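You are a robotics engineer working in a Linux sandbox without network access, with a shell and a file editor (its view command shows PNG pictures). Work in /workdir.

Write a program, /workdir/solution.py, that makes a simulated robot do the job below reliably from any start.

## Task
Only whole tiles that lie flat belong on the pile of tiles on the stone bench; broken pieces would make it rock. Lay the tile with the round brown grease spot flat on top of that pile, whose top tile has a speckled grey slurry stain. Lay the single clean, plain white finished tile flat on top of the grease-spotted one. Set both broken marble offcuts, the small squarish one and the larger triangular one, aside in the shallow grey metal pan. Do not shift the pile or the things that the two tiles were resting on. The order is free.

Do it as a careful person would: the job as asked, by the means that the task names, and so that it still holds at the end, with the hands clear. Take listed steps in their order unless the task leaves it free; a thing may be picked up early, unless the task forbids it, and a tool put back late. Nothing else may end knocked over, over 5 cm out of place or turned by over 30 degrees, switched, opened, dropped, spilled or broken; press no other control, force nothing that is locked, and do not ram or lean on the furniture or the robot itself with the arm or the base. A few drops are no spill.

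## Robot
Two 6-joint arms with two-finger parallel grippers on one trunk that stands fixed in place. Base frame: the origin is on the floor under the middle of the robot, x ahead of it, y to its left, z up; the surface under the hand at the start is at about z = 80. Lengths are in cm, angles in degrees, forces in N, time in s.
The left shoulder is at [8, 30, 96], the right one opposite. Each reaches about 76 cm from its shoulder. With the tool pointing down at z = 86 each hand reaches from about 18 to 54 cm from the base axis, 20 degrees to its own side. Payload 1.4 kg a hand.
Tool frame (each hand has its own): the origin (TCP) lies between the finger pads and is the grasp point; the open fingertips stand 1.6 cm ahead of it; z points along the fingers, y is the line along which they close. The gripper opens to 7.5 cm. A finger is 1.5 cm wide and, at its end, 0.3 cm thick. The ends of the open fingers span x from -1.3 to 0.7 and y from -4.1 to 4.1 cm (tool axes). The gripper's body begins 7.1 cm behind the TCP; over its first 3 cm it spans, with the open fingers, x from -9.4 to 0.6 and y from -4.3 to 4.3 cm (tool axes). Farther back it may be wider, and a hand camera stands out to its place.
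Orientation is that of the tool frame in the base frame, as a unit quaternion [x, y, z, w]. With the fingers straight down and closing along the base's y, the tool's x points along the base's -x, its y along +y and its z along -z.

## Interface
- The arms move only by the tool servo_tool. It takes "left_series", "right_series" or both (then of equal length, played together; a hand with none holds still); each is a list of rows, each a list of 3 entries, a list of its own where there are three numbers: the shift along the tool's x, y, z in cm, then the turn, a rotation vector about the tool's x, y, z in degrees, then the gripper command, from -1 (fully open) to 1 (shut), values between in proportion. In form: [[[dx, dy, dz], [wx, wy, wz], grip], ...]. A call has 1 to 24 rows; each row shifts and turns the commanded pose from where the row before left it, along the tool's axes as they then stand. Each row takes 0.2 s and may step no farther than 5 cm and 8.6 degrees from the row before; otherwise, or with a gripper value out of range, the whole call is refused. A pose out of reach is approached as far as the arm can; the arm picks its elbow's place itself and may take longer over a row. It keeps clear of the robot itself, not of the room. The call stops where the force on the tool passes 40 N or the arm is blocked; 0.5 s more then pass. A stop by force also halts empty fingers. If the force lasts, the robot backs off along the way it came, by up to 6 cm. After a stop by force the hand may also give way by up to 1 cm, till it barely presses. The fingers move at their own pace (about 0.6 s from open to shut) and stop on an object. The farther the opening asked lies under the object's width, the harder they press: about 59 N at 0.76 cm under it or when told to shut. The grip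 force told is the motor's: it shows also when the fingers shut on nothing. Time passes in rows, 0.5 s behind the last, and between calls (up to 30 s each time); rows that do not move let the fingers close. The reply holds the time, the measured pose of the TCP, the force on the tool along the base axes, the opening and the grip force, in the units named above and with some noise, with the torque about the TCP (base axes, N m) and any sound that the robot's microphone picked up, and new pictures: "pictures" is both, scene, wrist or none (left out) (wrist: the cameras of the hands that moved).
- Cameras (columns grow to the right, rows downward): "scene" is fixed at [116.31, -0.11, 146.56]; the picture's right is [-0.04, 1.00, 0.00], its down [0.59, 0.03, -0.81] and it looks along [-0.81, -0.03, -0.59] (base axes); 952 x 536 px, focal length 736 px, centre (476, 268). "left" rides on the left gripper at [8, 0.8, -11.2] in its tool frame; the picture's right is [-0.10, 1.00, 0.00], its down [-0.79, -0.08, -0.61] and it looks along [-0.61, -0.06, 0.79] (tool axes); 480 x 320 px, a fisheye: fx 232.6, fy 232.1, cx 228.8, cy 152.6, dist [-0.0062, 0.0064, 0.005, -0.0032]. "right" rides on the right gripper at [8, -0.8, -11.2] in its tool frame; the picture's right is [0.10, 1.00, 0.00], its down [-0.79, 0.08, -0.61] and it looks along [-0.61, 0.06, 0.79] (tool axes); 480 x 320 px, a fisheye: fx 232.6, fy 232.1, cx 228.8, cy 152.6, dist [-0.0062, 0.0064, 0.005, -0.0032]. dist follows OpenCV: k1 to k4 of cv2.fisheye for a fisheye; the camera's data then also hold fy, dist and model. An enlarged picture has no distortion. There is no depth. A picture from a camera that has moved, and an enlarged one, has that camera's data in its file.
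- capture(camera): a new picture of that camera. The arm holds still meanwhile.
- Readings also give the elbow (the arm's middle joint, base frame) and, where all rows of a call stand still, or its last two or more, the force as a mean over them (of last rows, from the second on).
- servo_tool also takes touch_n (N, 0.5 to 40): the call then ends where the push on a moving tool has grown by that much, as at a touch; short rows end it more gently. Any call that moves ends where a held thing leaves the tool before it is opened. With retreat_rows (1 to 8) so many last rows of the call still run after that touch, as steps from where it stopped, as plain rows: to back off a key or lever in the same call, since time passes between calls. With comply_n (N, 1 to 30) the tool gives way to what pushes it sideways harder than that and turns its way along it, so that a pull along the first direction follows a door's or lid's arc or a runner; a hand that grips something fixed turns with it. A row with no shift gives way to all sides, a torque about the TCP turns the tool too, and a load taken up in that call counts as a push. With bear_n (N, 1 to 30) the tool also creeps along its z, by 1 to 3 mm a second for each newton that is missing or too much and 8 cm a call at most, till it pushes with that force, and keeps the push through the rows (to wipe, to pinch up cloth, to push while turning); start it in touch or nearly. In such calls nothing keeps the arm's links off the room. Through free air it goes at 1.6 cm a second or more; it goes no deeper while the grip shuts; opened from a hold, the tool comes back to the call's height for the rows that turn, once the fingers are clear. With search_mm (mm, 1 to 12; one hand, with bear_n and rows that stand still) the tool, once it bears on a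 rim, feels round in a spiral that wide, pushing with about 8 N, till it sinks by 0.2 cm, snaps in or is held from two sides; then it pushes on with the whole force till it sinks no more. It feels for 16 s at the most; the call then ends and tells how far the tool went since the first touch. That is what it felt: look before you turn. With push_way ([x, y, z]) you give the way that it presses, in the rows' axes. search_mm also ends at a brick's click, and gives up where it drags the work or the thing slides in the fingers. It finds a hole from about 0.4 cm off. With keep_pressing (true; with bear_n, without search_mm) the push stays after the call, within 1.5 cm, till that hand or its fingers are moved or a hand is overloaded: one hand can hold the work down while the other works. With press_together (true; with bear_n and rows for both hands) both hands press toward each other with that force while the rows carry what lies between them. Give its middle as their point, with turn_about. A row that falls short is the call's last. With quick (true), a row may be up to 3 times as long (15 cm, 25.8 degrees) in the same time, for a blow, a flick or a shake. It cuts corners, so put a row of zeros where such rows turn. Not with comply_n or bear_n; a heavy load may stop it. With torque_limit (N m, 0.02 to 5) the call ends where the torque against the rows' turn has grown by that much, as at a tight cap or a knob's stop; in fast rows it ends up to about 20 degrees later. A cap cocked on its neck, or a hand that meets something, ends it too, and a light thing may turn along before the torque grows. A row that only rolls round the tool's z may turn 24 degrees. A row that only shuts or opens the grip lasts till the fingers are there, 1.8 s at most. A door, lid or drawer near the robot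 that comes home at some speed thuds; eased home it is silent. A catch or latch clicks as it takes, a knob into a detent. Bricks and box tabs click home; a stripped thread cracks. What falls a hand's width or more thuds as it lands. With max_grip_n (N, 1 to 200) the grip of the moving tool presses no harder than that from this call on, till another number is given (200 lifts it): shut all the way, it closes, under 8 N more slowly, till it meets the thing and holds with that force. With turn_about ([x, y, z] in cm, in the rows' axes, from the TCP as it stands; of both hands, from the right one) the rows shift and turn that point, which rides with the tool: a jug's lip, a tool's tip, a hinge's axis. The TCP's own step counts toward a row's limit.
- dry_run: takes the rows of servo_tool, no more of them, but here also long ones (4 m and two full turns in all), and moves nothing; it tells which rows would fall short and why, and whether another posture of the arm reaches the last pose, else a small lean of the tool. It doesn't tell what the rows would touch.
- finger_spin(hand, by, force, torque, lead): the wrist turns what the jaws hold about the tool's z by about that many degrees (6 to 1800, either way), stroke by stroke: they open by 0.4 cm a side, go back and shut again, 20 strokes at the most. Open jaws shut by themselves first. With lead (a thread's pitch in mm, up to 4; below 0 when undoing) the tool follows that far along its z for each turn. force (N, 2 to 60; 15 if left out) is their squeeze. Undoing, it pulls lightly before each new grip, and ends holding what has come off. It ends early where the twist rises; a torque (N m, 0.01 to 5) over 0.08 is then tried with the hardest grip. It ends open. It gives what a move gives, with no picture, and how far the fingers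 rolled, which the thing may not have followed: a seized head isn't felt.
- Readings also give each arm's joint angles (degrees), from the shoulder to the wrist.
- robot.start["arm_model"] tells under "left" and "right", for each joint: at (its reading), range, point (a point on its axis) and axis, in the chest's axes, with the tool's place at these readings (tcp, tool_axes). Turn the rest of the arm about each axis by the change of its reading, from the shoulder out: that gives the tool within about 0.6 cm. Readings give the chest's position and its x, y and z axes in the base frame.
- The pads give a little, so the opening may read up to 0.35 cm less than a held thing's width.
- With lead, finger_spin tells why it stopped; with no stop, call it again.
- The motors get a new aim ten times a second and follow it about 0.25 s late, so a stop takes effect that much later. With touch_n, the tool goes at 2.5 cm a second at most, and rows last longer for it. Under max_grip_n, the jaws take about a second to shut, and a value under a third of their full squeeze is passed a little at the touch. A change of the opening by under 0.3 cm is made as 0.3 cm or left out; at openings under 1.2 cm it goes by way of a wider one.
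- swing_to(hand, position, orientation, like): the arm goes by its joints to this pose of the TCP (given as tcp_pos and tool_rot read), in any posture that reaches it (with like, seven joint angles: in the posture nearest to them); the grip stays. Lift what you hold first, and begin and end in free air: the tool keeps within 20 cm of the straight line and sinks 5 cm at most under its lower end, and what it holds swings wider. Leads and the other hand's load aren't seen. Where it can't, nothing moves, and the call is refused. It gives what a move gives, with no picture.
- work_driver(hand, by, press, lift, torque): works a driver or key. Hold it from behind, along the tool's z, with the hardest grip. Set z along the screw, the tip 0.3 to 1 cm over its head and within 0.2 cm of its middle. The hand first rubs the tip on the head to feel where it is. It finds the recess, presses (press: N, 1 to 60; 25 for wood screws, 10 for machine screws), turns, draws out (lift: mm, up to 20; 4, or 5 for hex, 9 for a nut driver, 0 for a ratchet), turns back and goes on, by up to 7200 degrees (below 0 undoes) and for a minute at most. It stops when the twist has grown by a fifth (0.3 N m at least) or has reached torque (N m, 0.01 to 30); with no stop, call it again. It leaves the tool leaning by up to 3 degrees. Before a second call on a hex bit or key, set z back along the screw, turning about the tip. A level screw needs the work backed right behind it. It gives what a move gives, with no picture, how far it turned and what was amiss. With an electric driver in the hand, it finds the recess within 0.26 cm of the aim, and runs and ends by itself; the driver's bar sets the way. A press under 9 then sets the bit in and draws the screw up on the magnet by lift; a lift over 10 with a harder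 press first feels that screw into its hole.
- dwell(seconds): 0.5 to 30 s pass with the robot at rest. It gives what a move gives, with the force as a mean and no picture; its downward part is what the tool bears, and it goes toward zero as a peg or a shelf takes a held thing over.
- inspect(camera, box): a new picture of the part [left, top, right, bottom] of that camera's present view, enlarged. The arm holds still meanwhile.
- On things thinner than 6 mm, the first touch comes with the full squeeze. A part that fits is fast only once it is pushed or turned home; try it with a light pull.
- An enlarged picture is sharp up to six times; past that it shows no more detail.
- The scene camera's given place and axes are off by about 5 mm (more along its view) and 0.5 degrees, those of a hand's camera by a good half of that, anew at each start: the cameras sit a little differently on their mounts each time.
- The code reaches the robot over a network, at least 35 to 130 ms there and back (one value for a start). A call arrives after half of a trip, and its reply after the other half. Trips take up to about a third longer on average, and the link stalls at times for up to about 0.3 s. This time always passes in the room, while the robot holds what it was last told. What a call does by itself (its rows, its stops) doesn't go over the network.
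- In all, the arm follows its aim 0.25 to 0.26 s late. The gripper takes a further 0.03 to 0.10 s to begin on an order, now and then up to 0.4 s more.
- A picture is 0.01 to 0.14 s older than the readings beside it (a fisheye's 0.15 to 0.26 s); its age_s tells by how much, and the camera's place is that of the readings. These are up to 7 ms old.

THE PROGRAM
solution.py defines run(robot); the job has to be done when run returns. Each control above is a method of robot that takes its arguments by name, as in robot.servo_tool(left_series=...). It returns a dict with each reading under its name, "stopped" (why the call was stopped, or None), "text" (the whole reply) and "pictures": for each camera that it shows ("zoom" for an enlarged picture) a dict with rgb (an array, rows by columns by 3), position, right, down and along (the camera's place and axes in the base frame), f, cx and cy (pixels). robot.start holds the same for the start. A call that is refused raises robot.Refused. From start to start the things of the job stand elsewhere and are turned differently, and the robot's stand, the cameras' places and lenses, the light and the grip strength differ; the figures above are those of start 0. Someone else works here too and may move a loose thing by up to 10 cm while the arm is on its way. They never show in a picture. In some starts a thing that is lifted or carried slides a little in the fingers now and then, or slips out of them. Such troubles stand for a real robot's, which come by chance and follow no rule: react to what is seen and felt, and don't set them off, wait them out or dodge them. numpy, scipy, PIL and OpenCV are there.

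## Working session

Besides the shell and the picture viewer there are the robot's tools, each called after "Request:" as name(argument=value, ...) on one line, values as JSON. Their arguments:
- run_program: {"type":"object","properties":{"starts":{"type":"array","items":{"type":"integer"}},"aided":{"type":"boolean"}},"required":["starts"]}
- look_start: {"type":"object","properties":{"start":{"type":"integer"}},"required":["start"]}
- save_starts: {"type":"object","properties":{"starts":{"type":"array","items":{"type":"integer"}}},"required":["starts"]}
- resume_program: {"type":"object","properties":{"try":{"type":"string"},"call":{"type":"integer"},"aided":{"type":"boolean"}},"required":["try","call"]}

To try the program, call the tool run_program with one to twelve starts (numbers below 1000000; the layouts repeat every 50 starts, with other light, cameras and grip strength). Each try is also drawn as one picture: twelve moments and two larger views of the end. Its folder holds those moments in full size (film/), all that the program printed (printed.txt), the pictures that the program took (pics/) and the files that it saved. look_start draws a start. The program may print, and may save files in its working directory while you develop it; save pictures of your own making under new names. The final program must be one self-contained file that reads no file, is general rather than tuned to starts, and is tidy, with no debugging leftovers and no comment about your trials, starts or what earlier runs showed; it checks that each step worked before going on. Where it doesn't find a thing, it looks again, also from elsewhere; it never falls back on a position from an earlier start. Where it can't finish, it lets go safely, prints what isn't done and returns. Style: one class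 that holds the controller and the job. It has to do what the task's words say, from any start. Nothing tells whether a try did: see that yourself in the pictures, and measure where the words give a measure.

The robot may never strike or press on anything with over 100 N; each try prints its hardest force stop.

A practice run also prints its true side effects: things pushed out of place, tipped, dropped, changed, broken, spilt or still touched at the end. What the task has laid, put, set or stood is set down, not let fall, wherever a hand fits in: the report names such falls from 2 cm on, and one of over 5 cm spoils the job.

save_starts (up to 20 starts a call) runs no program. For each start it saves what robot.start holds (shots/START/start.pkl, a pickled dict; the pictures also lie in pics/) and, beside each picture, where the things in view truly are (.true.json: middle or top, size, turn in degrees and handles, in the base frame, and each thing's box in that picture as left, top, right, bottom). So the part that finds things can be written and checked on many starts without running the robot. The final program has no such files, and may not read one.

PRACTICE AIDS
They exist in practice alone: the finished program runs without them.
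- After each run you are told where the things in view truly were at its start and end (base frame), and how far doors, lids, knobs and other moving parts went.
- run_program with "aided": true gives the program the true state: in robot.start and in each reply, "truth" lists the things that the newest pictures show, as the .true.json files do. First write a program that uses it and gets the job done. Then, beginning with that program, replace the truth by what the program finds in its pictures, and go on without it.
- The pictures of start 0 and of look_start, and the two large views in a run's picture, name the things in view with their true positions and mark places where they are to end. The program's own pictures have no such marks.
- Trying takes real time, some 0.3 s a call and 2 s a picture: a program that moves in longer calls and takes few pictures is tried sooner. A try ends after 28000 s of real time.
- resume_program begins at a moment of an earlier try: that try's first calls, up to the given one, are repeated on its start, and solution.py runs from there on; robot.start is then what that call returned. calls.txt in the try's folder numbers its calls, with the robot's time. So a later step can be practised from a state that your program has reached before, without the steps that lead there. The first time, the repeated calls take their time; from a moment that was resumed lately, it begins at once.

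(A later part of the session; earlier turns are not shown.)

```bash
            pairs = best[self.random.integers(60, size=(3, 1500))]
            crowd = np.r_[best, pairs[0] + 0.5 * (pairs[1] - pairs[2]) * (np.arange(1500) % 2)[:, None] + jumps]
        return best[0] @ directions

    def match(self, view, things):
        """Fit the things' edges to a picture.  Gives the fit and, by name, the share of each
        thing's visible edges that was found."""
        camera = self.camera(view.source)
        seen = [(thing, self.edge_points(view, camera, thing)) for thing in things]
        seen = [(thing, rows) for thing, rows in seen if len(rows) >= 8]
        if not seen:
            return None, {}
        poses = [self.where(thing) for thing, _ in seen]
        gain = np.concatenate([self.camera_gain(view.source)] + [self.thing_gain(t) for t, _ in seen])
        root = np.linalg.cholesky(gain @ self.doubt @ gain.T + 1e-6 * np.eye(len(gain)))

        def profiles_at(guess, offsets):
            steps = (root @ guess).reshape(-1, 6)
            profiles, slopes, scales = self.edge_profiles(
                view, nudged(camera, steps[0]), nudged(np.array(poses), steps[1:]), seen, offsets)
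            return profiles, slopes @ root, scales

        guess = np.zeros(len(gain))
        reach = np.clip(3.5 * norm(profiles_at(guess, np.zeros(1))[1]).max(), 5, 90)
        offsets = np.arange(-reach, reach, 0.5)
        profiles, slopes, _ = profiles_at(guess, offsets)
        guess = self.best_guess(profiles, offsets, slopes)
        slack = np.concatenate([np.full(len(rows), 0.03 if thing.kind in ("marble", "fingers") else 0.12)
                                for thing, rows in seen])
        for window in (5.0, 3.5, 2.5, 2.0, 2.0):
            offsets = np.arange(-window, window + 0.01, 0.125)
            profiles, slopes, scales = profiles_at(guess, offsets)
            peaks = (profiles[:, 1:-1] >= profiles[:, :-2]) & (profiles[:, 1:-1] > profiles[:, 2:])
            merit = peaks * np.tanh(profiles[:, 1:-1]) * np.exp(-np.square(offsets[1:-1] / window))
            index = merit.argmax(1)
            miss = offsets[index + 1]
            found = (merit.max(1) > 0) & (profiles[np.arange(len(miss)), index + 1] > 0.3)
            noise = np.hypot(0.35, slack * scales)
            change = np.zeros(len(guess))
            for _ in range(4):
                rest = miss - slopes @ change
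                weight = found / (1 + np.square(rest / (noise * window / 1.5))) / (8 * noise ** 2)
                information = np.eye(len(guess)) + (slopes.T * weight) @ slopes
                change = np.linalg.solve(information, (slopes.T * weight) @ miss - guess)
            guess = guess + change
        found &= np.abs(miss - slopes @ change) < np.maximum(2 * noise, 1.0)
        shares = {}
        for (thing, rows), hits in zip(seen, np.split(found, np.cumsum([len(r) for _, r in seen]))):
            level = rows[:, 2, 2] == 0
            shares[thing.name] = max(hits.mean(), hits[level].mean() if level.sum() >= 12 else 0)
        return Record(gain=gain, root=root, guess=guess, information=information), shares

    def observe(self, view, things, need=0.55):
        """Update the filter with those of the things that the picture shows where they are
        expected.  Gives, by name, the share of edges found; hidden things are left out."""
        if view.source != "scene":
            self.age_drift(view.source)
        result, things = {}, list(things)
        while things:
            fit, shares = self.match(view, things)
            result.update(shares)
            if not shares:
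                break
            worst = min(shares, key=shares.get)
            if shares[worst] >= need:
                link = self.doubt @ np.linalg.solve(fit.root, fit.gain).T
                self.doubt -= link @ (np.eye(len(fit.guess)) - np.linalg.inv(fit.information)) @ link.T
                self.correct(link @ fit.guess)
                break
            things = [thing for thing in things if thing.name != worst]
        return result

    def fingers(self, hand):
        """The fingers' outline as the hand's own camera sees it."""
        edges = []
        for side in (-1, 1):
            half = self.width(hand) / 2
            flip = np.array([1, side, 1])
            back = [np.array([FINGER_EDGE, half + np.interp(z, FINGER_Z, FINGER_THICK), z]) * flip
                    for z in (1.3, -1.0, -1.4, -4.4)]
            slope = [np.array([np.interp(z, FINGER_Z, FINGER_X), half, z]) * flip for z in (1.2, -3.4)]
            tip = [np.array([x, half + 0.15, FINGER_TIP]) * flip for x in (0.3, -0.3)]
            edges += [(*back[:2], np.array([0, side, 0])), (*back[2:], np.array([0, side, 0])),
                      (*slope, np.array([0, -side, 0]))]
        return Record(name="fingers", kind="fingers", edges=edges, pose=pose(), slot=None, holder=hand)

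E
cat > src/30_find.py <<'E'
    # -------------------------------------------------------------- finding things

    def from_above(self, view, image, z, region, cell):
        """An image redrawn as a map of the plane at height z; rows run along y."""
        grid = np.stack(np.meshgrid(np.arange(*region[:2], cell), np.arange(*region[2:], cell)), -1)
        spots = pixels(view.picture, self.camera(view.source), at_height(grid, z)).astype(np.float32)
        flat = cv2.remap(image, spots[..., 0], spots[..., 1], cv2.INTER_LINEAR, borderMode=cv2.BORDER_REPLICATE)
        return flat, grid, in_frame(image, spots)

    def open_ground(self, view, grid, z, own):
        """Which cells of a map the camera can see."""
        coarse = at_height(grid[::3, ::3], z)
        shut = self.hidden(view.source, place(self.camera(view.source)), coarse.reshape(-1, 3), own)
        shut = shut.reshape(coarse.shape[:2]).repeat(3, 0).repeat(3, 1)
        return ~shut[:grid.shape[0], :grid.shape[1]]

    def search(self, view, kind, outline, z, region, cell, yaws, own=None, count=1):
        """The best places for an outline at height z, as (score, pose).  A place scores by
        its weakest sides, so that a blotch or a corner of something else does not pass."""
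        flat, grid, shown = self.from_above(view, view.channels[kind], z, region, cell)
        shown &= self.open_ground(view, grid, z, own)
        flat = cv2.GaussianBlur(flat, (0, 0), 0.7)
        pad = int(norm(outline).max() / cell) + 3
        rows, columns = flat.shape

        def moved(image, step):
            matrix = np.float32([[1, 0, -step[0]], [0, 1, -step[1]]])
            return cv2.warpAffine(image, matrix, (columns, rows), borderMode=cv2.BORDER_REPLICATE)

        def along(padded, spots):
            corners = np.round(spots / cell).astype(int) + pad
            return sum(padded[j:j + rows, i:i + columns] for i, j in corners) / len(corners)

        cover = np.pad(shown.astype(np.float32), pad)
        best, best_yaw = np.zeros(flat.shape, np.float32), np.zeros(flat.shape)
        for yaw in yaws:
            corners = outline @ turn(yaw * UP)[:2, :2].T
            score = np.ones(flat.shape, np.float32)
            for start, end, normal in zip(corners, np.roll(corners, -1, 0), outward(corners)):
                inner, outer = moved(flat, -1.5 * normal), moved(flat, 1.5 * normal)
                if kind == "pan":
                    contrast = np.tanh(flat - (inner + outer) / 2)
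                else:
                    contrast = np.tanh(inner - outer) * np.clip(inner - 2.6, 0, 1)
                spots = start + np.linspace(0.12, 0.88, 20 if kind == "pan" else 8)[:, None] * (end - start)
                side = along(np.pad(contrast * shown, pad), spots) + 0.15 * (1 - along(cover, spots))
                score *= np.maximum(side, 0.01)
            best_yaw[score > best] = yaw
            best = np.maximum(best, score)
        places = []
        for _ in range(count):
            index = np.unravel_index(best.argmax(), best.shape)
            places.append((best[index] ** (1 / len(outline)), pose([*grid[index], z], turn(best_yaw[index] * UP))))
            best[norm(grid - grid[index]) < 0.6 * norm(outline).max()] = 0
        return places

    def stain(self, view, where):
        """How much browner a tile's middle is than its border."""
        grid = np.stack(np.meshgrid(np.linspace(-6.5, 6.5, 40), np.linspace(-5, 5, 32)), -1).reshape(-1, 2)
        points = apply(where, at_height(grid, 0))
        spots = pixels(view.picture, self.camera(view.source), points)
        red, blue = (sample(view.rgb[..., i], spots) for i in (0, 2))
        warmth = np.log((red + 1) / (blue + 1))
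        border = (np.abs(grid) > [5.5, 4.2]).any(1)
        return np.percentile(warmth[~border], 93) - np.median(warmth[border])

    def find_tiles(self, view):
        """Find the three tile faces, each at the height where it has a tile's size, and tell
        them apart by their stains."""
        places = [found for z in np.arange(BENCH + 4, BENCH + 19, 2.0) for found in self.search(
            view, "marble", TILE, z, (32, 84, -48, 56), 0.4, range(0, 180, 6), count=4)]
        eye, faces = place(self.camera(view.source)), []
        for score, where in sorted(places, key=lambda found: -found[0]):
            ray = unit(place(where) - eye)
            if score > 0.3 and all(norm(np.cross(ray, place(other) - eye)) > 8 for other in faces):
                faces.append(where)
        if len(faces) < 3:
            return False
        faces = sorted(faces[:3], key=lambda where: self.stain(view, where))
        for name, where in zip(("finished tile", "pile", "grease-spotted tile"), faces):
            height = place(where)[2] - BENCH if name == "pile" else SLAB
            tile = self.add_thing(name, "marble", TILE, height, where, [1.1, 1.1, 1.1, 0.05, 0.05, 3], 0.49)
            ray = np.r_[2.0 * unit(place(where) - eye), 0, 0, 0]
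            self.doubt[np.ix_(tile.slot, tile.slot)] += np.outer(ray, ray)
        return True

E
cat > src/40_space.py <<'E'
    # -------------------------------------------------------------- free space

    def prism(self, thing):
        where = self.where(thing)
        top = place(where)[2]
        return apply(where, at_height(thing.outline, 0))[:, :2], top - thing.height, top

    @staticmethod
    def finger_points(opening):
        points = []
        for z in [*np.arange(FINGER_TIP, -5, -0.65), FINGER_Z[0]]:
            spread = np.linspace(FINGER_EDGE, np.interp(z, FINGER_Z, FINGER_X), 3 + int(FINGER_TIP - z))
            depth = opening / 2 + np.array([0, np.interp(z, FINGER_Z, FINGER_THICK)])
            points += [[x, side * y, z] for x, y, side in product(spread, depth, (-1, 1))]
        return np.array(points)

    def arm_balls(self, hand, tools, opening):
        """The arm as balls (centres, radii); the fingers come first, as bare points."""
        fingers = self.finger_points(opening)
        rail = list(product(np.linspace(-8.4, -0.4, 5), np.linspace(-3.6, 3.6, 5), [-8.0]))
        barrel = [[-4.4, 0, z] for z in (-11, -14, -17, -20)]
        stalk = [[x, 0, -11.4] for x in (0, 2, 4, 6)] + [place(self.arms[hand].mount)]
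        local = np.concatenate([fingers, rail, barrel, [[-8.2, 0, -10]], stalk])
        radii = [0.0] * len(fingers) + [1.3] * len(rail) + [3.3] * 4 + [2.0] + [0.8] * 4 + [1.9]
        joints = self.joints_for(hand, tools)
        _, points, _ = self.forward(hand, np.where(np.isnan(joints), self.arms[hand].at, joints))
        shares = np.linspace(0, 0.8, 5)[:, None]
        links = [points[..., i:i + 1, :] * (1 - shares) + points[..., i + 1:i + 2, :] * shares for i in (1, 2)]
        centres = np.concatenate([apply(tools, local), *links, points[..., 3:5, :]], -2)
        return centres, np.array(radii + [4.5] * 12)

E
cat > build.sh <<'E'
#!/bin/bash
cat /workdir/src/*.py > /workdir/main.py
E
chmod +x build.sh; ./build.sh
cat > off.py <<'E'
from main import *
import pickle,json,time,sys
np.set_printoptions(precision=2,suppress=True,linewidth=170)
def start(s): return pickle.load(open(f'/workdir/shots/{s%50}/start.pkl','rb'))
def truth(s):
    d={}
    for t in json.load(open(f'/workdir/shots/{s%50}/pics/000_scene.true.json'))['things']:
        n={'slurry-stained tile':'pile','settling pan':'pan','drying rack':'rack','spare polishing wheel':'wheel'}.get(t['name'],t['name'])
        if n=='marble offcut': n='small offcut' if t['size'][0]<5 else 'triangular offcut'
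        d[n]=t
    return d
def job(s): return TileJob(Record(start=start(s)))
def overlay(j,view,things,k=2):
    im=cv2.resize(view.picture['rgb'][:,:,::-1],None,fx=k,fy=k,interpolation=cv2.INTER_CUBIC);cam=j.camera(view.source)
    for t in things:
        rows=j.edge_points(view,cam,t)
        for u in pixels(view.picture,cam,apply(j.where(t),rows[:,0])): cv2.circle(im,tuple(((u+.5)*k*16-8).astype(int)),16,(0,0,255),-1,cv2.LINE_AA,4)
    return im
E
cat > t11.py <<'E'
from off import *
for s in range(40):
    j=job(s);T=truth(s);v=j.view('scene',j.scene);t0=time.time()
    ok=j.find_tiles(v)
    if not ok: print(s,'none');continue
    st=[round(j.stain(v,t.pose),2) for t in j.things.values()]
    e=lambda:np.array([place(t.pose)-T[n]['centre']-[0,0,.5] for n,t in j.things.items()])
    e0=e();sh=j.observe(v,j.things.values());e1=e()
    print(s,np.array(st),norm(e0).round(1),np.array(list(sh.values())),e1.mean(0).round(1),norm(e1-e1.mean(0)).round(1),round(time.time()-t0,1))
E
timeout 550 python3 t11.py
```

```text
0 [0.02 0.08 0.21] [0.7 1.4 3.1] [1.   1.   0.99] [ 0.2 -0.1  0.1] [0.4 0.1 0.3] 0.9
1 [0.04 0.06 0.21] [5.7 1.3 2.1] [0.91 1.   0.82] [ 0.4 -0.1 -2.2] [0.2 0.  0.2] 0.9
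2 [0.   0.   0.07] [24.6 21.5 41.2] [0.91 0.75 0.8 ] [ 1.6 -1.4  0.8] [22.5 20.1 42.6] 0.9
3 [0.04 0.09 0.17] [22.6 24.2  1.7] [1. 1. 1.] [-0.7  0.6 -0.5] [22.8 22.8  0.1] 0.9
4 [0.04 0.07 0.17] [21.9 22.6  0.9] [1.   0.79 0.93] [ 0.9 -0.1 -0.3] [22.8 23.1  0.5] 0.9
5 [0.02 0.06 0.09] [25.8 16.7  0.2] [0.88 0.82 1.  ] [ 1.6 -3.3  2.5] [22.  18.5  5. ] 0.9
6 [0.   0.01 0.08] [4.1 1.1 2.3] [0.97 1.   0.93] [ 0.2 -0.6 -1.2] [0.1 0.2 0.1] 0.9
7 [0.01 0.05 0.07] [26.9 20.4  0.5] [0.8 1.  0.8] [ 2.7 -3.   3.5] [25.4 22.   5.6] 0.9
8 [0.03 0.06 0.12] [23.9 20.8  2.1] [1.   1.   0.83] [ 0.5 -1.  -0.2] [22.3 22.   1.3] 0.9
9 [0.04 0.06 0.15] [23.3 22.2  0.9] [0.71 1.   0.92] [ 1.4 -0.1  0.1] [22.8 22.7  2.9] 0.9
10 [0.02 0.04 0.15] [7.8 4.7 2.2] [0.59 0.66 0.8 ] [ 0.9 -2.8  1.7] [3.1 1.4 4.1] 0.9
11 [0.04 0.06 0.18] [3.  6.9 2.4] [1.   0.81 1.  ] [1.6 0.9 2.2] [2.2 5.2 3. ] 0.9
12 [0.04 0.07 0.21] [1.7 1.4 0.4] [1. 1. 1.] [ 0.1 -0.4 -0.7] [0.2 0.1 0.2] 0.9
13 [0.02 0.1  0.24] [0.9 1.5 0.6] [0.93 1.   1.  ] [ 0.5  0.4 -0.2] [0.1 0.2 0.2] 0.9
14 [0.02 0.09 0.15] [1.2 1.4 6.5] [0.99 1.   0.95] [ 2.1 -0.3 -1.5] [1.1 1.2 2.3] 0.8
15 [0.03 0.06 0.14] [23.4 22.1  1. ] [1. 1. 1.] [-0.8 -0.4 -0.9] [22.9 22.8  0.2] 0.9
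16 [0.04 0.05 0.19] [1.7 3.9 0.8] [0.95 1.   0.99] [ 0.3  0.3 -0.3] [0.6 0.6 1.2] 0.9
17 [0.03 0.07 0.18] [2.4 1.1 0.7] [1.   0.96 0.98] [ 0.5 -0.7 -0.1] [0.2 0.2 0.4] 0.9
18 [0.03 0.06 0.19] [0.9 1.4 3.1] [1. 1. 1.] [ 0.6 -0.3  0.4] [0.2 0.1 0.2] 0.9
19 [0.02 0.05 0.07] [23.7 23.1  0.6] [0.7  1.   0.99] [ 1.4 -0.1  2.6] [23.5 22.5  3.7] 0.9
20 [0.04 0.06 0.17] [3.9 1.1 0.2] [1. 1. 1.] [ 0.2 -0.7 -0.8] [0.2 0.  0.2] 1.0
21 [0.04 0.05 0.16] [23.6 21.8  0.8] [1.   0.75 1.  ] [-0.7  0.   0.1] [22.8 22.2  0.9] 0.9
22 [0.03 0.08 0.14] [21.9 24.1  3.4] [1.   0.75 1.  ] [ 0.   1.  -0.6] [22.9 23.   0.6] 1.0
23 [0.04 0.06 0.14] [23.  21.3  0.5] [1. 1. 1.] [ 0.1 -1.  -0.1] [21.9 21.3  1.4] 0.9
24 [0.03 0.07 0.2 ] [2.2 2.  2.8] [0.99 0.65 0.95] [ 0.2 -0.2 -0.2] [1.1 0.7 1.2] 0.9
25 [0.03 0.08 0.21] [1.8 1.2 0.9] [0.99 1.   1.  ] [-0.2  0.1 -0.2] [0.2 0.2 0.1] 0.9
26 [0.04 0.07 0.17] [1.9 1.4 0.6] [0.95 0.96 1.  ] [-0.2 -0.4 -0.5] [0.2 0.1 0.2] 0.9
27 [0.03 0.07 0.19] [0.9 1.7 2.1] [0.99 0.96 0.75] [-0.7 -0.1 -0.4] [0.6 0.2 0.7] 0.9
28 [0.02 0.03 0.08] [24.4 21.9  0.1] [1.   0.97 0.97] [ 0.6 -0.6 -0.7] [22.7 22.9  0.2] 0.9
29 [0.05 0.06 0.19] [1.3 2.4 1.4] [0.97 0.99 0.83] [ 0.1  0.9 -0.2] [0.1 0.1 0.2] 0.9
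30 [0.03 0.05 0.17] [5.2 1.4 0.9] [0.83 1.   0.83] [ 0.8 -0.6 -0.5] [0.2 0.  0.2] 0.9
31 [0.02 0.07 0.19] [3.  1.3 2. ] [1.   0.96 0.93] [-0.   0.8  0.6] [0.6 0.1 0.5] 0.9
32 [0.02 0.06 0.19] [0.9 1.6 1. ] [0.74 1.   0.96] [-0.3  0.7 -0.6] [1.6 0.6 1. ] 0.9
33 [0.06 0.06 0.14] [23.2 23.   1.3] [1.   1.   0.97] [-0.6 -0.1 -1.1] [22.9 23.   0.1] 0.9
34 [0.02 0.09 0.2 ] [1.3 1.3 0.9] [0.88 1.   0.89] [-0.7  0.  -0.5] [0.1 0.3 0.3] 0.9
35 [0.02 0.09 0.22] [3.4 3.6 0.9] [1.   0.85 0.84] [ 0.4 -0.5  1.7] [0.9 0.8 1.7] 0.9
36 [0.03 0.08 0.2 ] [1.3 1.4 2.7] [0.74 1.   0.99] [-0.8  0.4 -1.2] [0.3 0.2 0.2] 0.9
37 [0.02 0.03 0.15] [22.5 23.9  1. ] [1.   1.   0.93] [-0.1  0.5 -1.6] [22.8 23.   0.2] 0.9
38 [0.04 0.08 0.22] [0.7 1.7 0.9] [1.   0.69 0.99] [ 0.4  0.5 -0.2] [1.3 1.  1.4] 0.9
39 [0.02 0.05 0.06] [28.  21.2 39.2] [0.62 0.8  1.  ] [ 2.2 -3.4  2.7] [24.1 19.1 42.5] 0.9
```

```bash
cd /workdir; ls -la; ls src runs; cat build.sh; wc -l src/*.py
```

```text
total 156
drwxr-xr-x  9 agent agent  4096 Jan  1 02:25 .
drwxr-xr-x 22 root  root   4096 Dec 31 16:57 ..
drwxr-xr-x  2 agent agent  4096 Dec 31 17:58 __pycache__
-rwxr-xr-x  1 agent agent    53 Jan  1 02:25 build.sh
-rw-r--r--  1 agent agent  4138 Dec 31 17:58 ctl.py
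-rw-r--r--  1 agent agent  6360 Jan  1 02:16 dev.py
-rw-r--r--  1 agent agent  1333 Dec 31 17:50 kin.py
-rw-r--r--  1 agent agent 35239 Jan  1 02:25 main.py
-rw-r--r--  1 agent agent   509 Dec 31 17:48 mont.py
-rw-r--r--  1 agent agent   989 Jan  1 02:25 off.py
drwxr-xr-x  2 agent agent  4096 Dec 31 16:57 pics
drwxr-xr-x  8 agent agent  4096 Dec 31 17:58 runs
drwxr-xr-x 42 agent agent  4096 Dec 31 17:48 shots
-rw-r--r--  1 agent agent  1429 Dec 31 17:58 solution.py
drwxr-xr-x  2 agent agent  4096 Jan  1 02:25 src
drwxr-xr-x  3 agent agent  4096 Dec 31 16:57 start0
-rw-r--r--  1 agent agent   959 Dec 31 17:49 summ.py
-rw-r--r--  1 agent agent   763 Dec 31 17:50 t1.py
-rw-r--r--  1 agent agent   780 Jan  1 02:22 t10.py
-rw-r--r--  1 agent agent   517 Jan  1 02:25 t11.py
-rw-r--r--  1 agent agent   852 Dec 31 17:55 t2.py
-rw-r--r--  1 agent agent  1216 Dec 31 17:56 t3.py
-rw-r--r--  1 agent agent  1250 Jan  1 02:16 t4.py
-rw-r--r--  1 agent agent  1827 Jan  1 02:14 t5.py
-rw-r--r--  1 agent agent  2595 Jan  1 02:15 t6.py
-rw-r--r--  1 agent agent   422 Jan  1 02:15 t7.py
-rw-r--r--  1 agent agent  1586 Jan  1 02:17 t8.py
-rw-r--r--  1 agent agent  3429 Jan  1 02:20 t9.py
drwxr-xr-x  2 agent agent  4096 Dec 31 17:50 v
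runs:
003_start0
004_start0
004_start50
005_start0
005_start3
005_start5

src:
00_head.py
10_kin.py
20_est.py
30_find.py
40_space.py
#!/bin/bash
cat /workdir/src/*.py > /workdir/main.py
  180 src/00_head.py
  119 src/10_kin.py
  291 src/20_est.py
   86 src/30_find.py
   31 src/40_space.py
  707 total
```

```bash
cd /workdir; cat src/00_head.py src/10_kin.py
```

```text
"""Lay two whole tiles on the pile and set two offcuts aside in the pan.

The tiles are wider than the jaws, so each is pinched by its faces where it overhangs
its support, laid on the pile with the pinched end overhanging, and pushed flush.
The offcuts are picked up from above.

One Kalman filter holds the places of all things and the errors of the arms and cameras;
every picture updates it by matching the things' edges.  Lengths are in cm, angles in
degrees, and a pose is a 4 x 4 matrix in the base frame.
"""
from itertools import product
from types import SimpleNamespace as Record

import cv2
import numpy as np
from scipy.ndimage import gaussian_filter1d, map_coordinates, maximum_filter1d
from scipy.spatial.transform import Rotation

HANDS = ("left", "right")
JOINTS = [0, 1, 3, 4, 5, 6]
UP = np.array([0.0, 0.0, 1.0])
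BENCH = 80.0
SLAB = 1.0
OPEN = 7.5


def rectangle(length, width):
    return np.array([[1, 1], [-1, 1], [-1, -1], [1, -1]]) * [length / 2, width / 2]


# Outlines run anticlockwise about a thing's origin, which is the middle of its top face.
TILE = rectangle(15.0, 12.0)
PAN = rectangle(16.7, 12.7)
PAN_HEIGHT = 2.2
RACK = rectangle(14.4, 15.7)
WHEEL = 5.0 * np.array([[np.cos(a), np.sin(a)] for a in np.arange(24) * np.pi / 12])
OFFCUTS = {
    "triangular offcut": np.array([[-4.68, -1.63], [5.22, -1.63], [-0.54, 3.26]]),
    "small offcut": np.array([[-1.71, -1.23], [1.96, -1.23], [1.47, 1.62], [-1.99, 0.78]]),
}

# A finger is a wedge-shaped plate.  By tool z: its far edge in x, and its thickness.
FINGER_Z = [-6.7, -4.9, -4.4, -3.6, -1.0, 1.6]
FINGER_X = [-9.4, -9.4, -7.0, -5.5, -3.0, -0.55]
FINGER_THICK = [2.3, 2.3, 2.0, 1.6, 0.7, 0.3]
FINGER_EDGE = 0.6
FINGER_TIP = 1.6

# Standard deviations that the filter starts with.
ARM_DOUBT = [1.5] * 6 + [0.1, 0.15, 0.4, 0.5, 0.8] + [0.6] * 3 + [0.7] * 3 + [0.15] * 3
ARM_GIVE = [0.05, 0.05, 0.5, 0.7, 0.5]
DRIFT_DOUBT = [0.15] * 3 + [0.3] * 3
MOUNT_DOUBT = [0.25] * 3 + [0.3] * 3
SCENE_DOUBT = [0.7] * 3 + [0.5] * 3


# ------------------------------------------------------------------ geometry

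def turn(vector):
    """Rotation matrices of rotation vectors."""
    vector = np.array(vector, float)
    matrix = Rotation.from_rotvec(vector.reshape(-1, 3), degrees=True).as_matrix()
    return matrix.reshape(vector.shape + (3,))


def pose(position=(0, 0, 0), rotation=np.eye(3)):
    position, rotation = np.asarray(position, float), np.asarray(rotation)
    result = np.zeros(np.broadcast_shapes(position.shape[:-1], rotation.shape[:-2]) + (4, 4))
    result[..., :3, :3], result[..., :3, 3], result[..., 3, 3] = rotation, position, 1.0
    return result


def place(poses):
    return poses[..., :3, 3]


def axes(poses):
    return poses[..., :3, :3]


def heading(poses):
    return np.degrees(np.arctan2(poses[..., 1, 0], poses[..., 0, 0]))


def apply(poses, points):
    return points @ np.swapaxes(axes(poses), -1, -2) + place(poses)[..., None, :]


def shifted(poses, shift):
    return pose(place(poses) + shift, axes(poses))


def nudged(poses, step):
    """Poses shifted and turned about their own origins by six-vectors in base axes."""
    return pose(place(poses) + step[..., :3], turn(step[..., 3:]) @ axes(poses))


def step_between(start, end):
    """The six-vector by which start must be nudged to become end."""
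    rotation = axes(end) @ np.swapaxes(axes(start), -1, -2)
    vector = Rotation.from_matrix(rotation.reshape(-1, 3, 3)).as_rotvec(degrees=True)
    return np.concatenate([place(end) - place(start), vector.reshape(rotation.shape[:-1])], -1)


def lever(arm):
    """How a nudge of one pose moves another that rides on it at the given offset."""
    matrix = np.eye(6)
    matrix[:3, 3:] = np.radians(np.cross(np.eye(3), arm)).T
    return matrix


def norm(vectors):
    return np.linalg.norm(vectors, axis=-1)


def unit(vectors):
    return vectors / (norm(vectors)[..., None] + 1e-9)


def at_height(outline, z):
    return np.concatenate([outline, np.full(outline.shape[:-1] + (1,), float(z))], -1)


def outward(outline):
    """Outward normals of an outline's sides."""
    sides = unit(np.roll(outline, -1, 0) - outline)
    return np.stack([sides[:, 1], -sides[:, 0]], -1)


def outside(outline, points):
    """How far points lie outside a convex outline; below zero inside."""
    normals = outward(outline)
    return (points[..., :2] @ normals.T - (normals * outline).sum(1)).max(-1)


def distance(solid, points):
    """Signed distance of points from an upright prism (outline, bottom, top)."""
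    outline, bottom, top = solid
    beside = outside(outline, points)
    over = np.maximum(points[..., 2] - top, bottom - points[..., 2])
    return (np.hypot(np.maximum(beside, 0), np.maximum(over, 0))
            + np.minimum(np.maximum(beside, over), 0))


def pixels(picture, camera, points):
    """Where points show in a picture taken from the camera pose."""
    local = (points - place(camera)) @ axes(camera)
    if "dist" in picture:
        radius = norm(local[..., :2]) + 1e-9
        angle = np.arctan2(radius, local[..., 2])
        bend = 1 + sum(k * angle ** (2 * i + 2) for i, k in enumerate(picture["dist"]))
        scale = np.where(angle < 1.08, angle * bend, 9.0) / radius
    else:
        scale = 1 / np.maximum(local[..., 2], 1e-3)
    focal = [picture["f"], picture.get("fy", picture["f"])]
    return local[..., :2] * scale[..., None] * focal + [picture["cx"] - 0.5, picture["cy"] - 0.5]


def in_frame(image, spots, border=3):
    return ((spots > border) & (spots < np.array(image.shape[1::-1]) - 1 - border)).all(-1)


def sample(image, spots):
    return map_coordinates(image, [spots[..., 1], spots[..., 0]], order=1, mode="nearest")


class TileJob:
    """The controller of both arms and the job that they do."""

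    def __init__(self, robot):
        self.robot = robot
        self.reply = robot.start
        self.random = np.random.default_rng(0)
        self.state, self.doubt = np.zeros(0), np.zeros((0, 0))
        self.scene_slot = self.new_slot(SCENE_DOUBT)
        self.scene = robot.start["pictures"]["scene"]
        self.arms = {hand: self.describe_arm(hand) for hand in HANDS}
        self.things = {}
        self.top = "pile"

    # -------------------------------------------------------------- kinematics

    def describe_arm(self, hand):
        start = self.robot.start
        model = start["arm_model"][hand]
        chest = pose(start["chest position"], np.transpose(start["chest axes"]))
        arm = Record(
            at=np.array(model["at"])[JOINTS],
            limits=np.array(model["range"])[JOINTS],
            points=apply(chest, np.array(model["point"])[JOINTS]),
            axes=unit(np.array(model["axis"])[JOINTS] @ axes(chest).T),
            tool=chest @ pose(model["tcp"], Rotation.from_matrix(
                np.transpose(model["tool_axes"])).as_matrix()),
            slot=self.new_slot(ARM_DOUBT + DRIFT_DOUBT),
            mount_slot=self.new_slot(MOUNT_DOUBT),
            opening=OPEN, load=None, seen_at=self.reading(hand))
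        self.state[arm.slot[6:11]] = ARM_GIVE
        reach = np.linalg.lstsq(np.c_[arm.axes[4], -arm.axes[5]],
                                arm.points[5] - arm.points[4], rcond=None)[0]
        wrist = arm.points[4] + reach[0] * arm.axes[4]
        arm.wrist = (wrist - place(arm.tool)) @ axes(arm.tool)
        arm.links = norm(np.diff([*arm.points[1:4], wrist], axis=0))
        pointing = arm.tool[:3, 2]
        arm.signs = np.sign([arm.axes[0, 2], 1, 1, 1,
                             arm.axes[4] @ np.cross(pointing, arm.axes[1]),
                             arm.axes[5] @ pointing])
        arm.zero = arm.at - arm.signs * self.link_angles(arm, arm.tool)
        arm.mount = np.linalg.inv(self.reading(hand)) @ self.stated_camera(start["pictures"][hand])
        return arm

    @staticmethod
    def link_angles(arm, tools):
        """Closed-form angles between the links; not a number where out of reach."""
        wrist = place(tools) + axes(tools) @ arm.wrist - arm.points[0]
        swing = np.arctan2(wrist[..., 1], wrist[..., 0])
        ahead = np.stack([np.cos(swing), np.sin(swing), 0 * swing], -1)
        side = np.cross(UP, ahead)
        along_side = np.einsum("...i,...ij->...j", side, axes(tools))
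        pitch = np.arctan2((tools[..., :3, 2] * ahead).sum(-1), tools[..., 2, 2])
        pitch = (pitch + np.pi / 2) % (2 * np.pi) - np.pi / 2
        upper, fore, last = arm.links
        shoulder = arm.points[1] - arm.points[0]
        out = norm(wrist[..., :2]) - norm(shoulder[:2]) - last * np.sin(pitch)
        high = wrist[..., 2] - shoulder[2] - last * np.cos(pitch)
        cosine = (out ** 2 + high ** 2 - upper ** 2 - fore ** 2) / (2 * upper * fore)
        elbow = np.arccos(np.where(np.abs(cosine) < 1, cosine, np.nan))
        lift = np.arctan2(out, high) - np.arctan2(fore * np.sin(elbow), upper + fore * np.cos(elbow))
        return np.degrees(np.stack([
            swing, lift, elbow, pitch - lift - elbow,
            np.arcsin(np.clip(along_side[..., 2], -1, 1)),
            np.arctan2(along_side[..., 0], along_side[..., 1])], -1))

    def joints_for(self, hand, tools):
        arm = self.arms[hand]
        return arm.zero + arm.signs * self.link_angles(arm, tools)

    def forward(self, hand, joints):
        """Tool poses, and the joints' points and axes, at these joint angles."""
        arm = self.arms[hand]
        chain, points, directions = pose(np.zeros(joints.shape[:-1] + (3,))), [], []
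        for i, (point, axis) in enumerate(zip(arm.points, arm.axes)):
            points.append(axes(chain) @ point + place(chain))
            directions.append(axes(chain) @ axis)
            rotation = turn(axis * (joints[..., i:i + 1] - arm.at[i]))
            chain = chain @ pose(point - rotation @ point, rotation)
        return chain @ arm.tool, np.stack(points, -2), np.stack(directions, -2)

    def leeway(self, hand, tools):
        """Degrees that the joints have to spare when the hand is truly at these poses."""
        low, high = self.arms[hand].limits.T
        joints = self.joints_for(hand, self.to_reading(hand, tools))
        low = low + [0, 0, 28, 0, 12, 0]
        high = high - [0, 0, 0, 0, 12, 0]
        return np.nan_to_num(np.minimum(joints - low, high - joints).min(-1), nan=-90)

    # -------------------------------------------------------------- readings and their errors

    def reading(self, hand):
        rotation = Rotation.from_quat(self.reply[hand + "_tool_rot"]).as_matrix()
        return pose(self.reply[hand + "_tcp_pos"], rotation)

    def width(self, hand):
        return self.reply[hand + "_width"]

    def error_basis(self, hand, tools):
        """How each of an arm's error terms nudges the tool: joint offsets, give under weight,
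        the place of the arm's foot, the place of the TCP and a slow drift."""
        arm = self.arms[hand]
        joints = self.joints_for(hand, tools)
        _, points, directions = self.forward(hand, np.where(np.isnan(joints), arm.at, joints))
        tcp = place(tools)[..., None, :]
        swings = np.concatenate([np.radians(np.cross(directions, tcp - points)), directions], -1)
        wrist = apply(tools, arm.wrist[None])[..., 0, :]
        masses = [(1, 1.5, points[..., 1:3, :].mean(-2)), (2, 1.0, points[..., 2:4, :].mean(-2)),
                  (3, 0.9, wrist), (5, 0.7, apply(tools, np.array([[-4.4, 0, -8.5]]))[..., 0, :])]
        if arm.load is not None:
            masses.append((5, arm.load.mass, place(tools @ arm.load.pose)))
        torques = sum((np.cross(centre[..., None, :] - points, -0.0981 * mass * UP) * directions).sum(-1)
                      * (np.arange(6) <= link) for link, mass, centre in masses)
        eye = np.broadcast_to(np.eye(3), axes(tools).shape)
        shifts, turns = np.concatenate([eye, 0 * eye], -1), np.concatenate([0 * eye, eye], -1)
        foot = np.concatenate([np.radians(np.cross(eye, tcp - arm.points[0])), eye], -1)
        tip = np.concatenate([np.swapaxes(axes(tools), -1, -2), 0 * eye], -1)
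        terms = [swings, (swings * torques[..., None])[..., 1:, :], shifts, foot, tip, shifts, turns]
        return np.swapaxes(np.concatenate(terms, -2), -1, -2)

    def to_true(self, hand, tools):
        return nudged(tools, self.error_basis(hand, tools) @ self.state[self.arms[hand].slot])

    def to_reading(self, hand, tools, rounds=1):
        guess = tools
        for _ in range(rounds):
            guess = nudged(tools, -self.error_basis(hand, guess) @ self.state[self.arms[hand].slot])
        return guess

    def tool(self, hand):
        """Where the hand truly is."""
        return self.to_true(hand, self.reading(hand))
```

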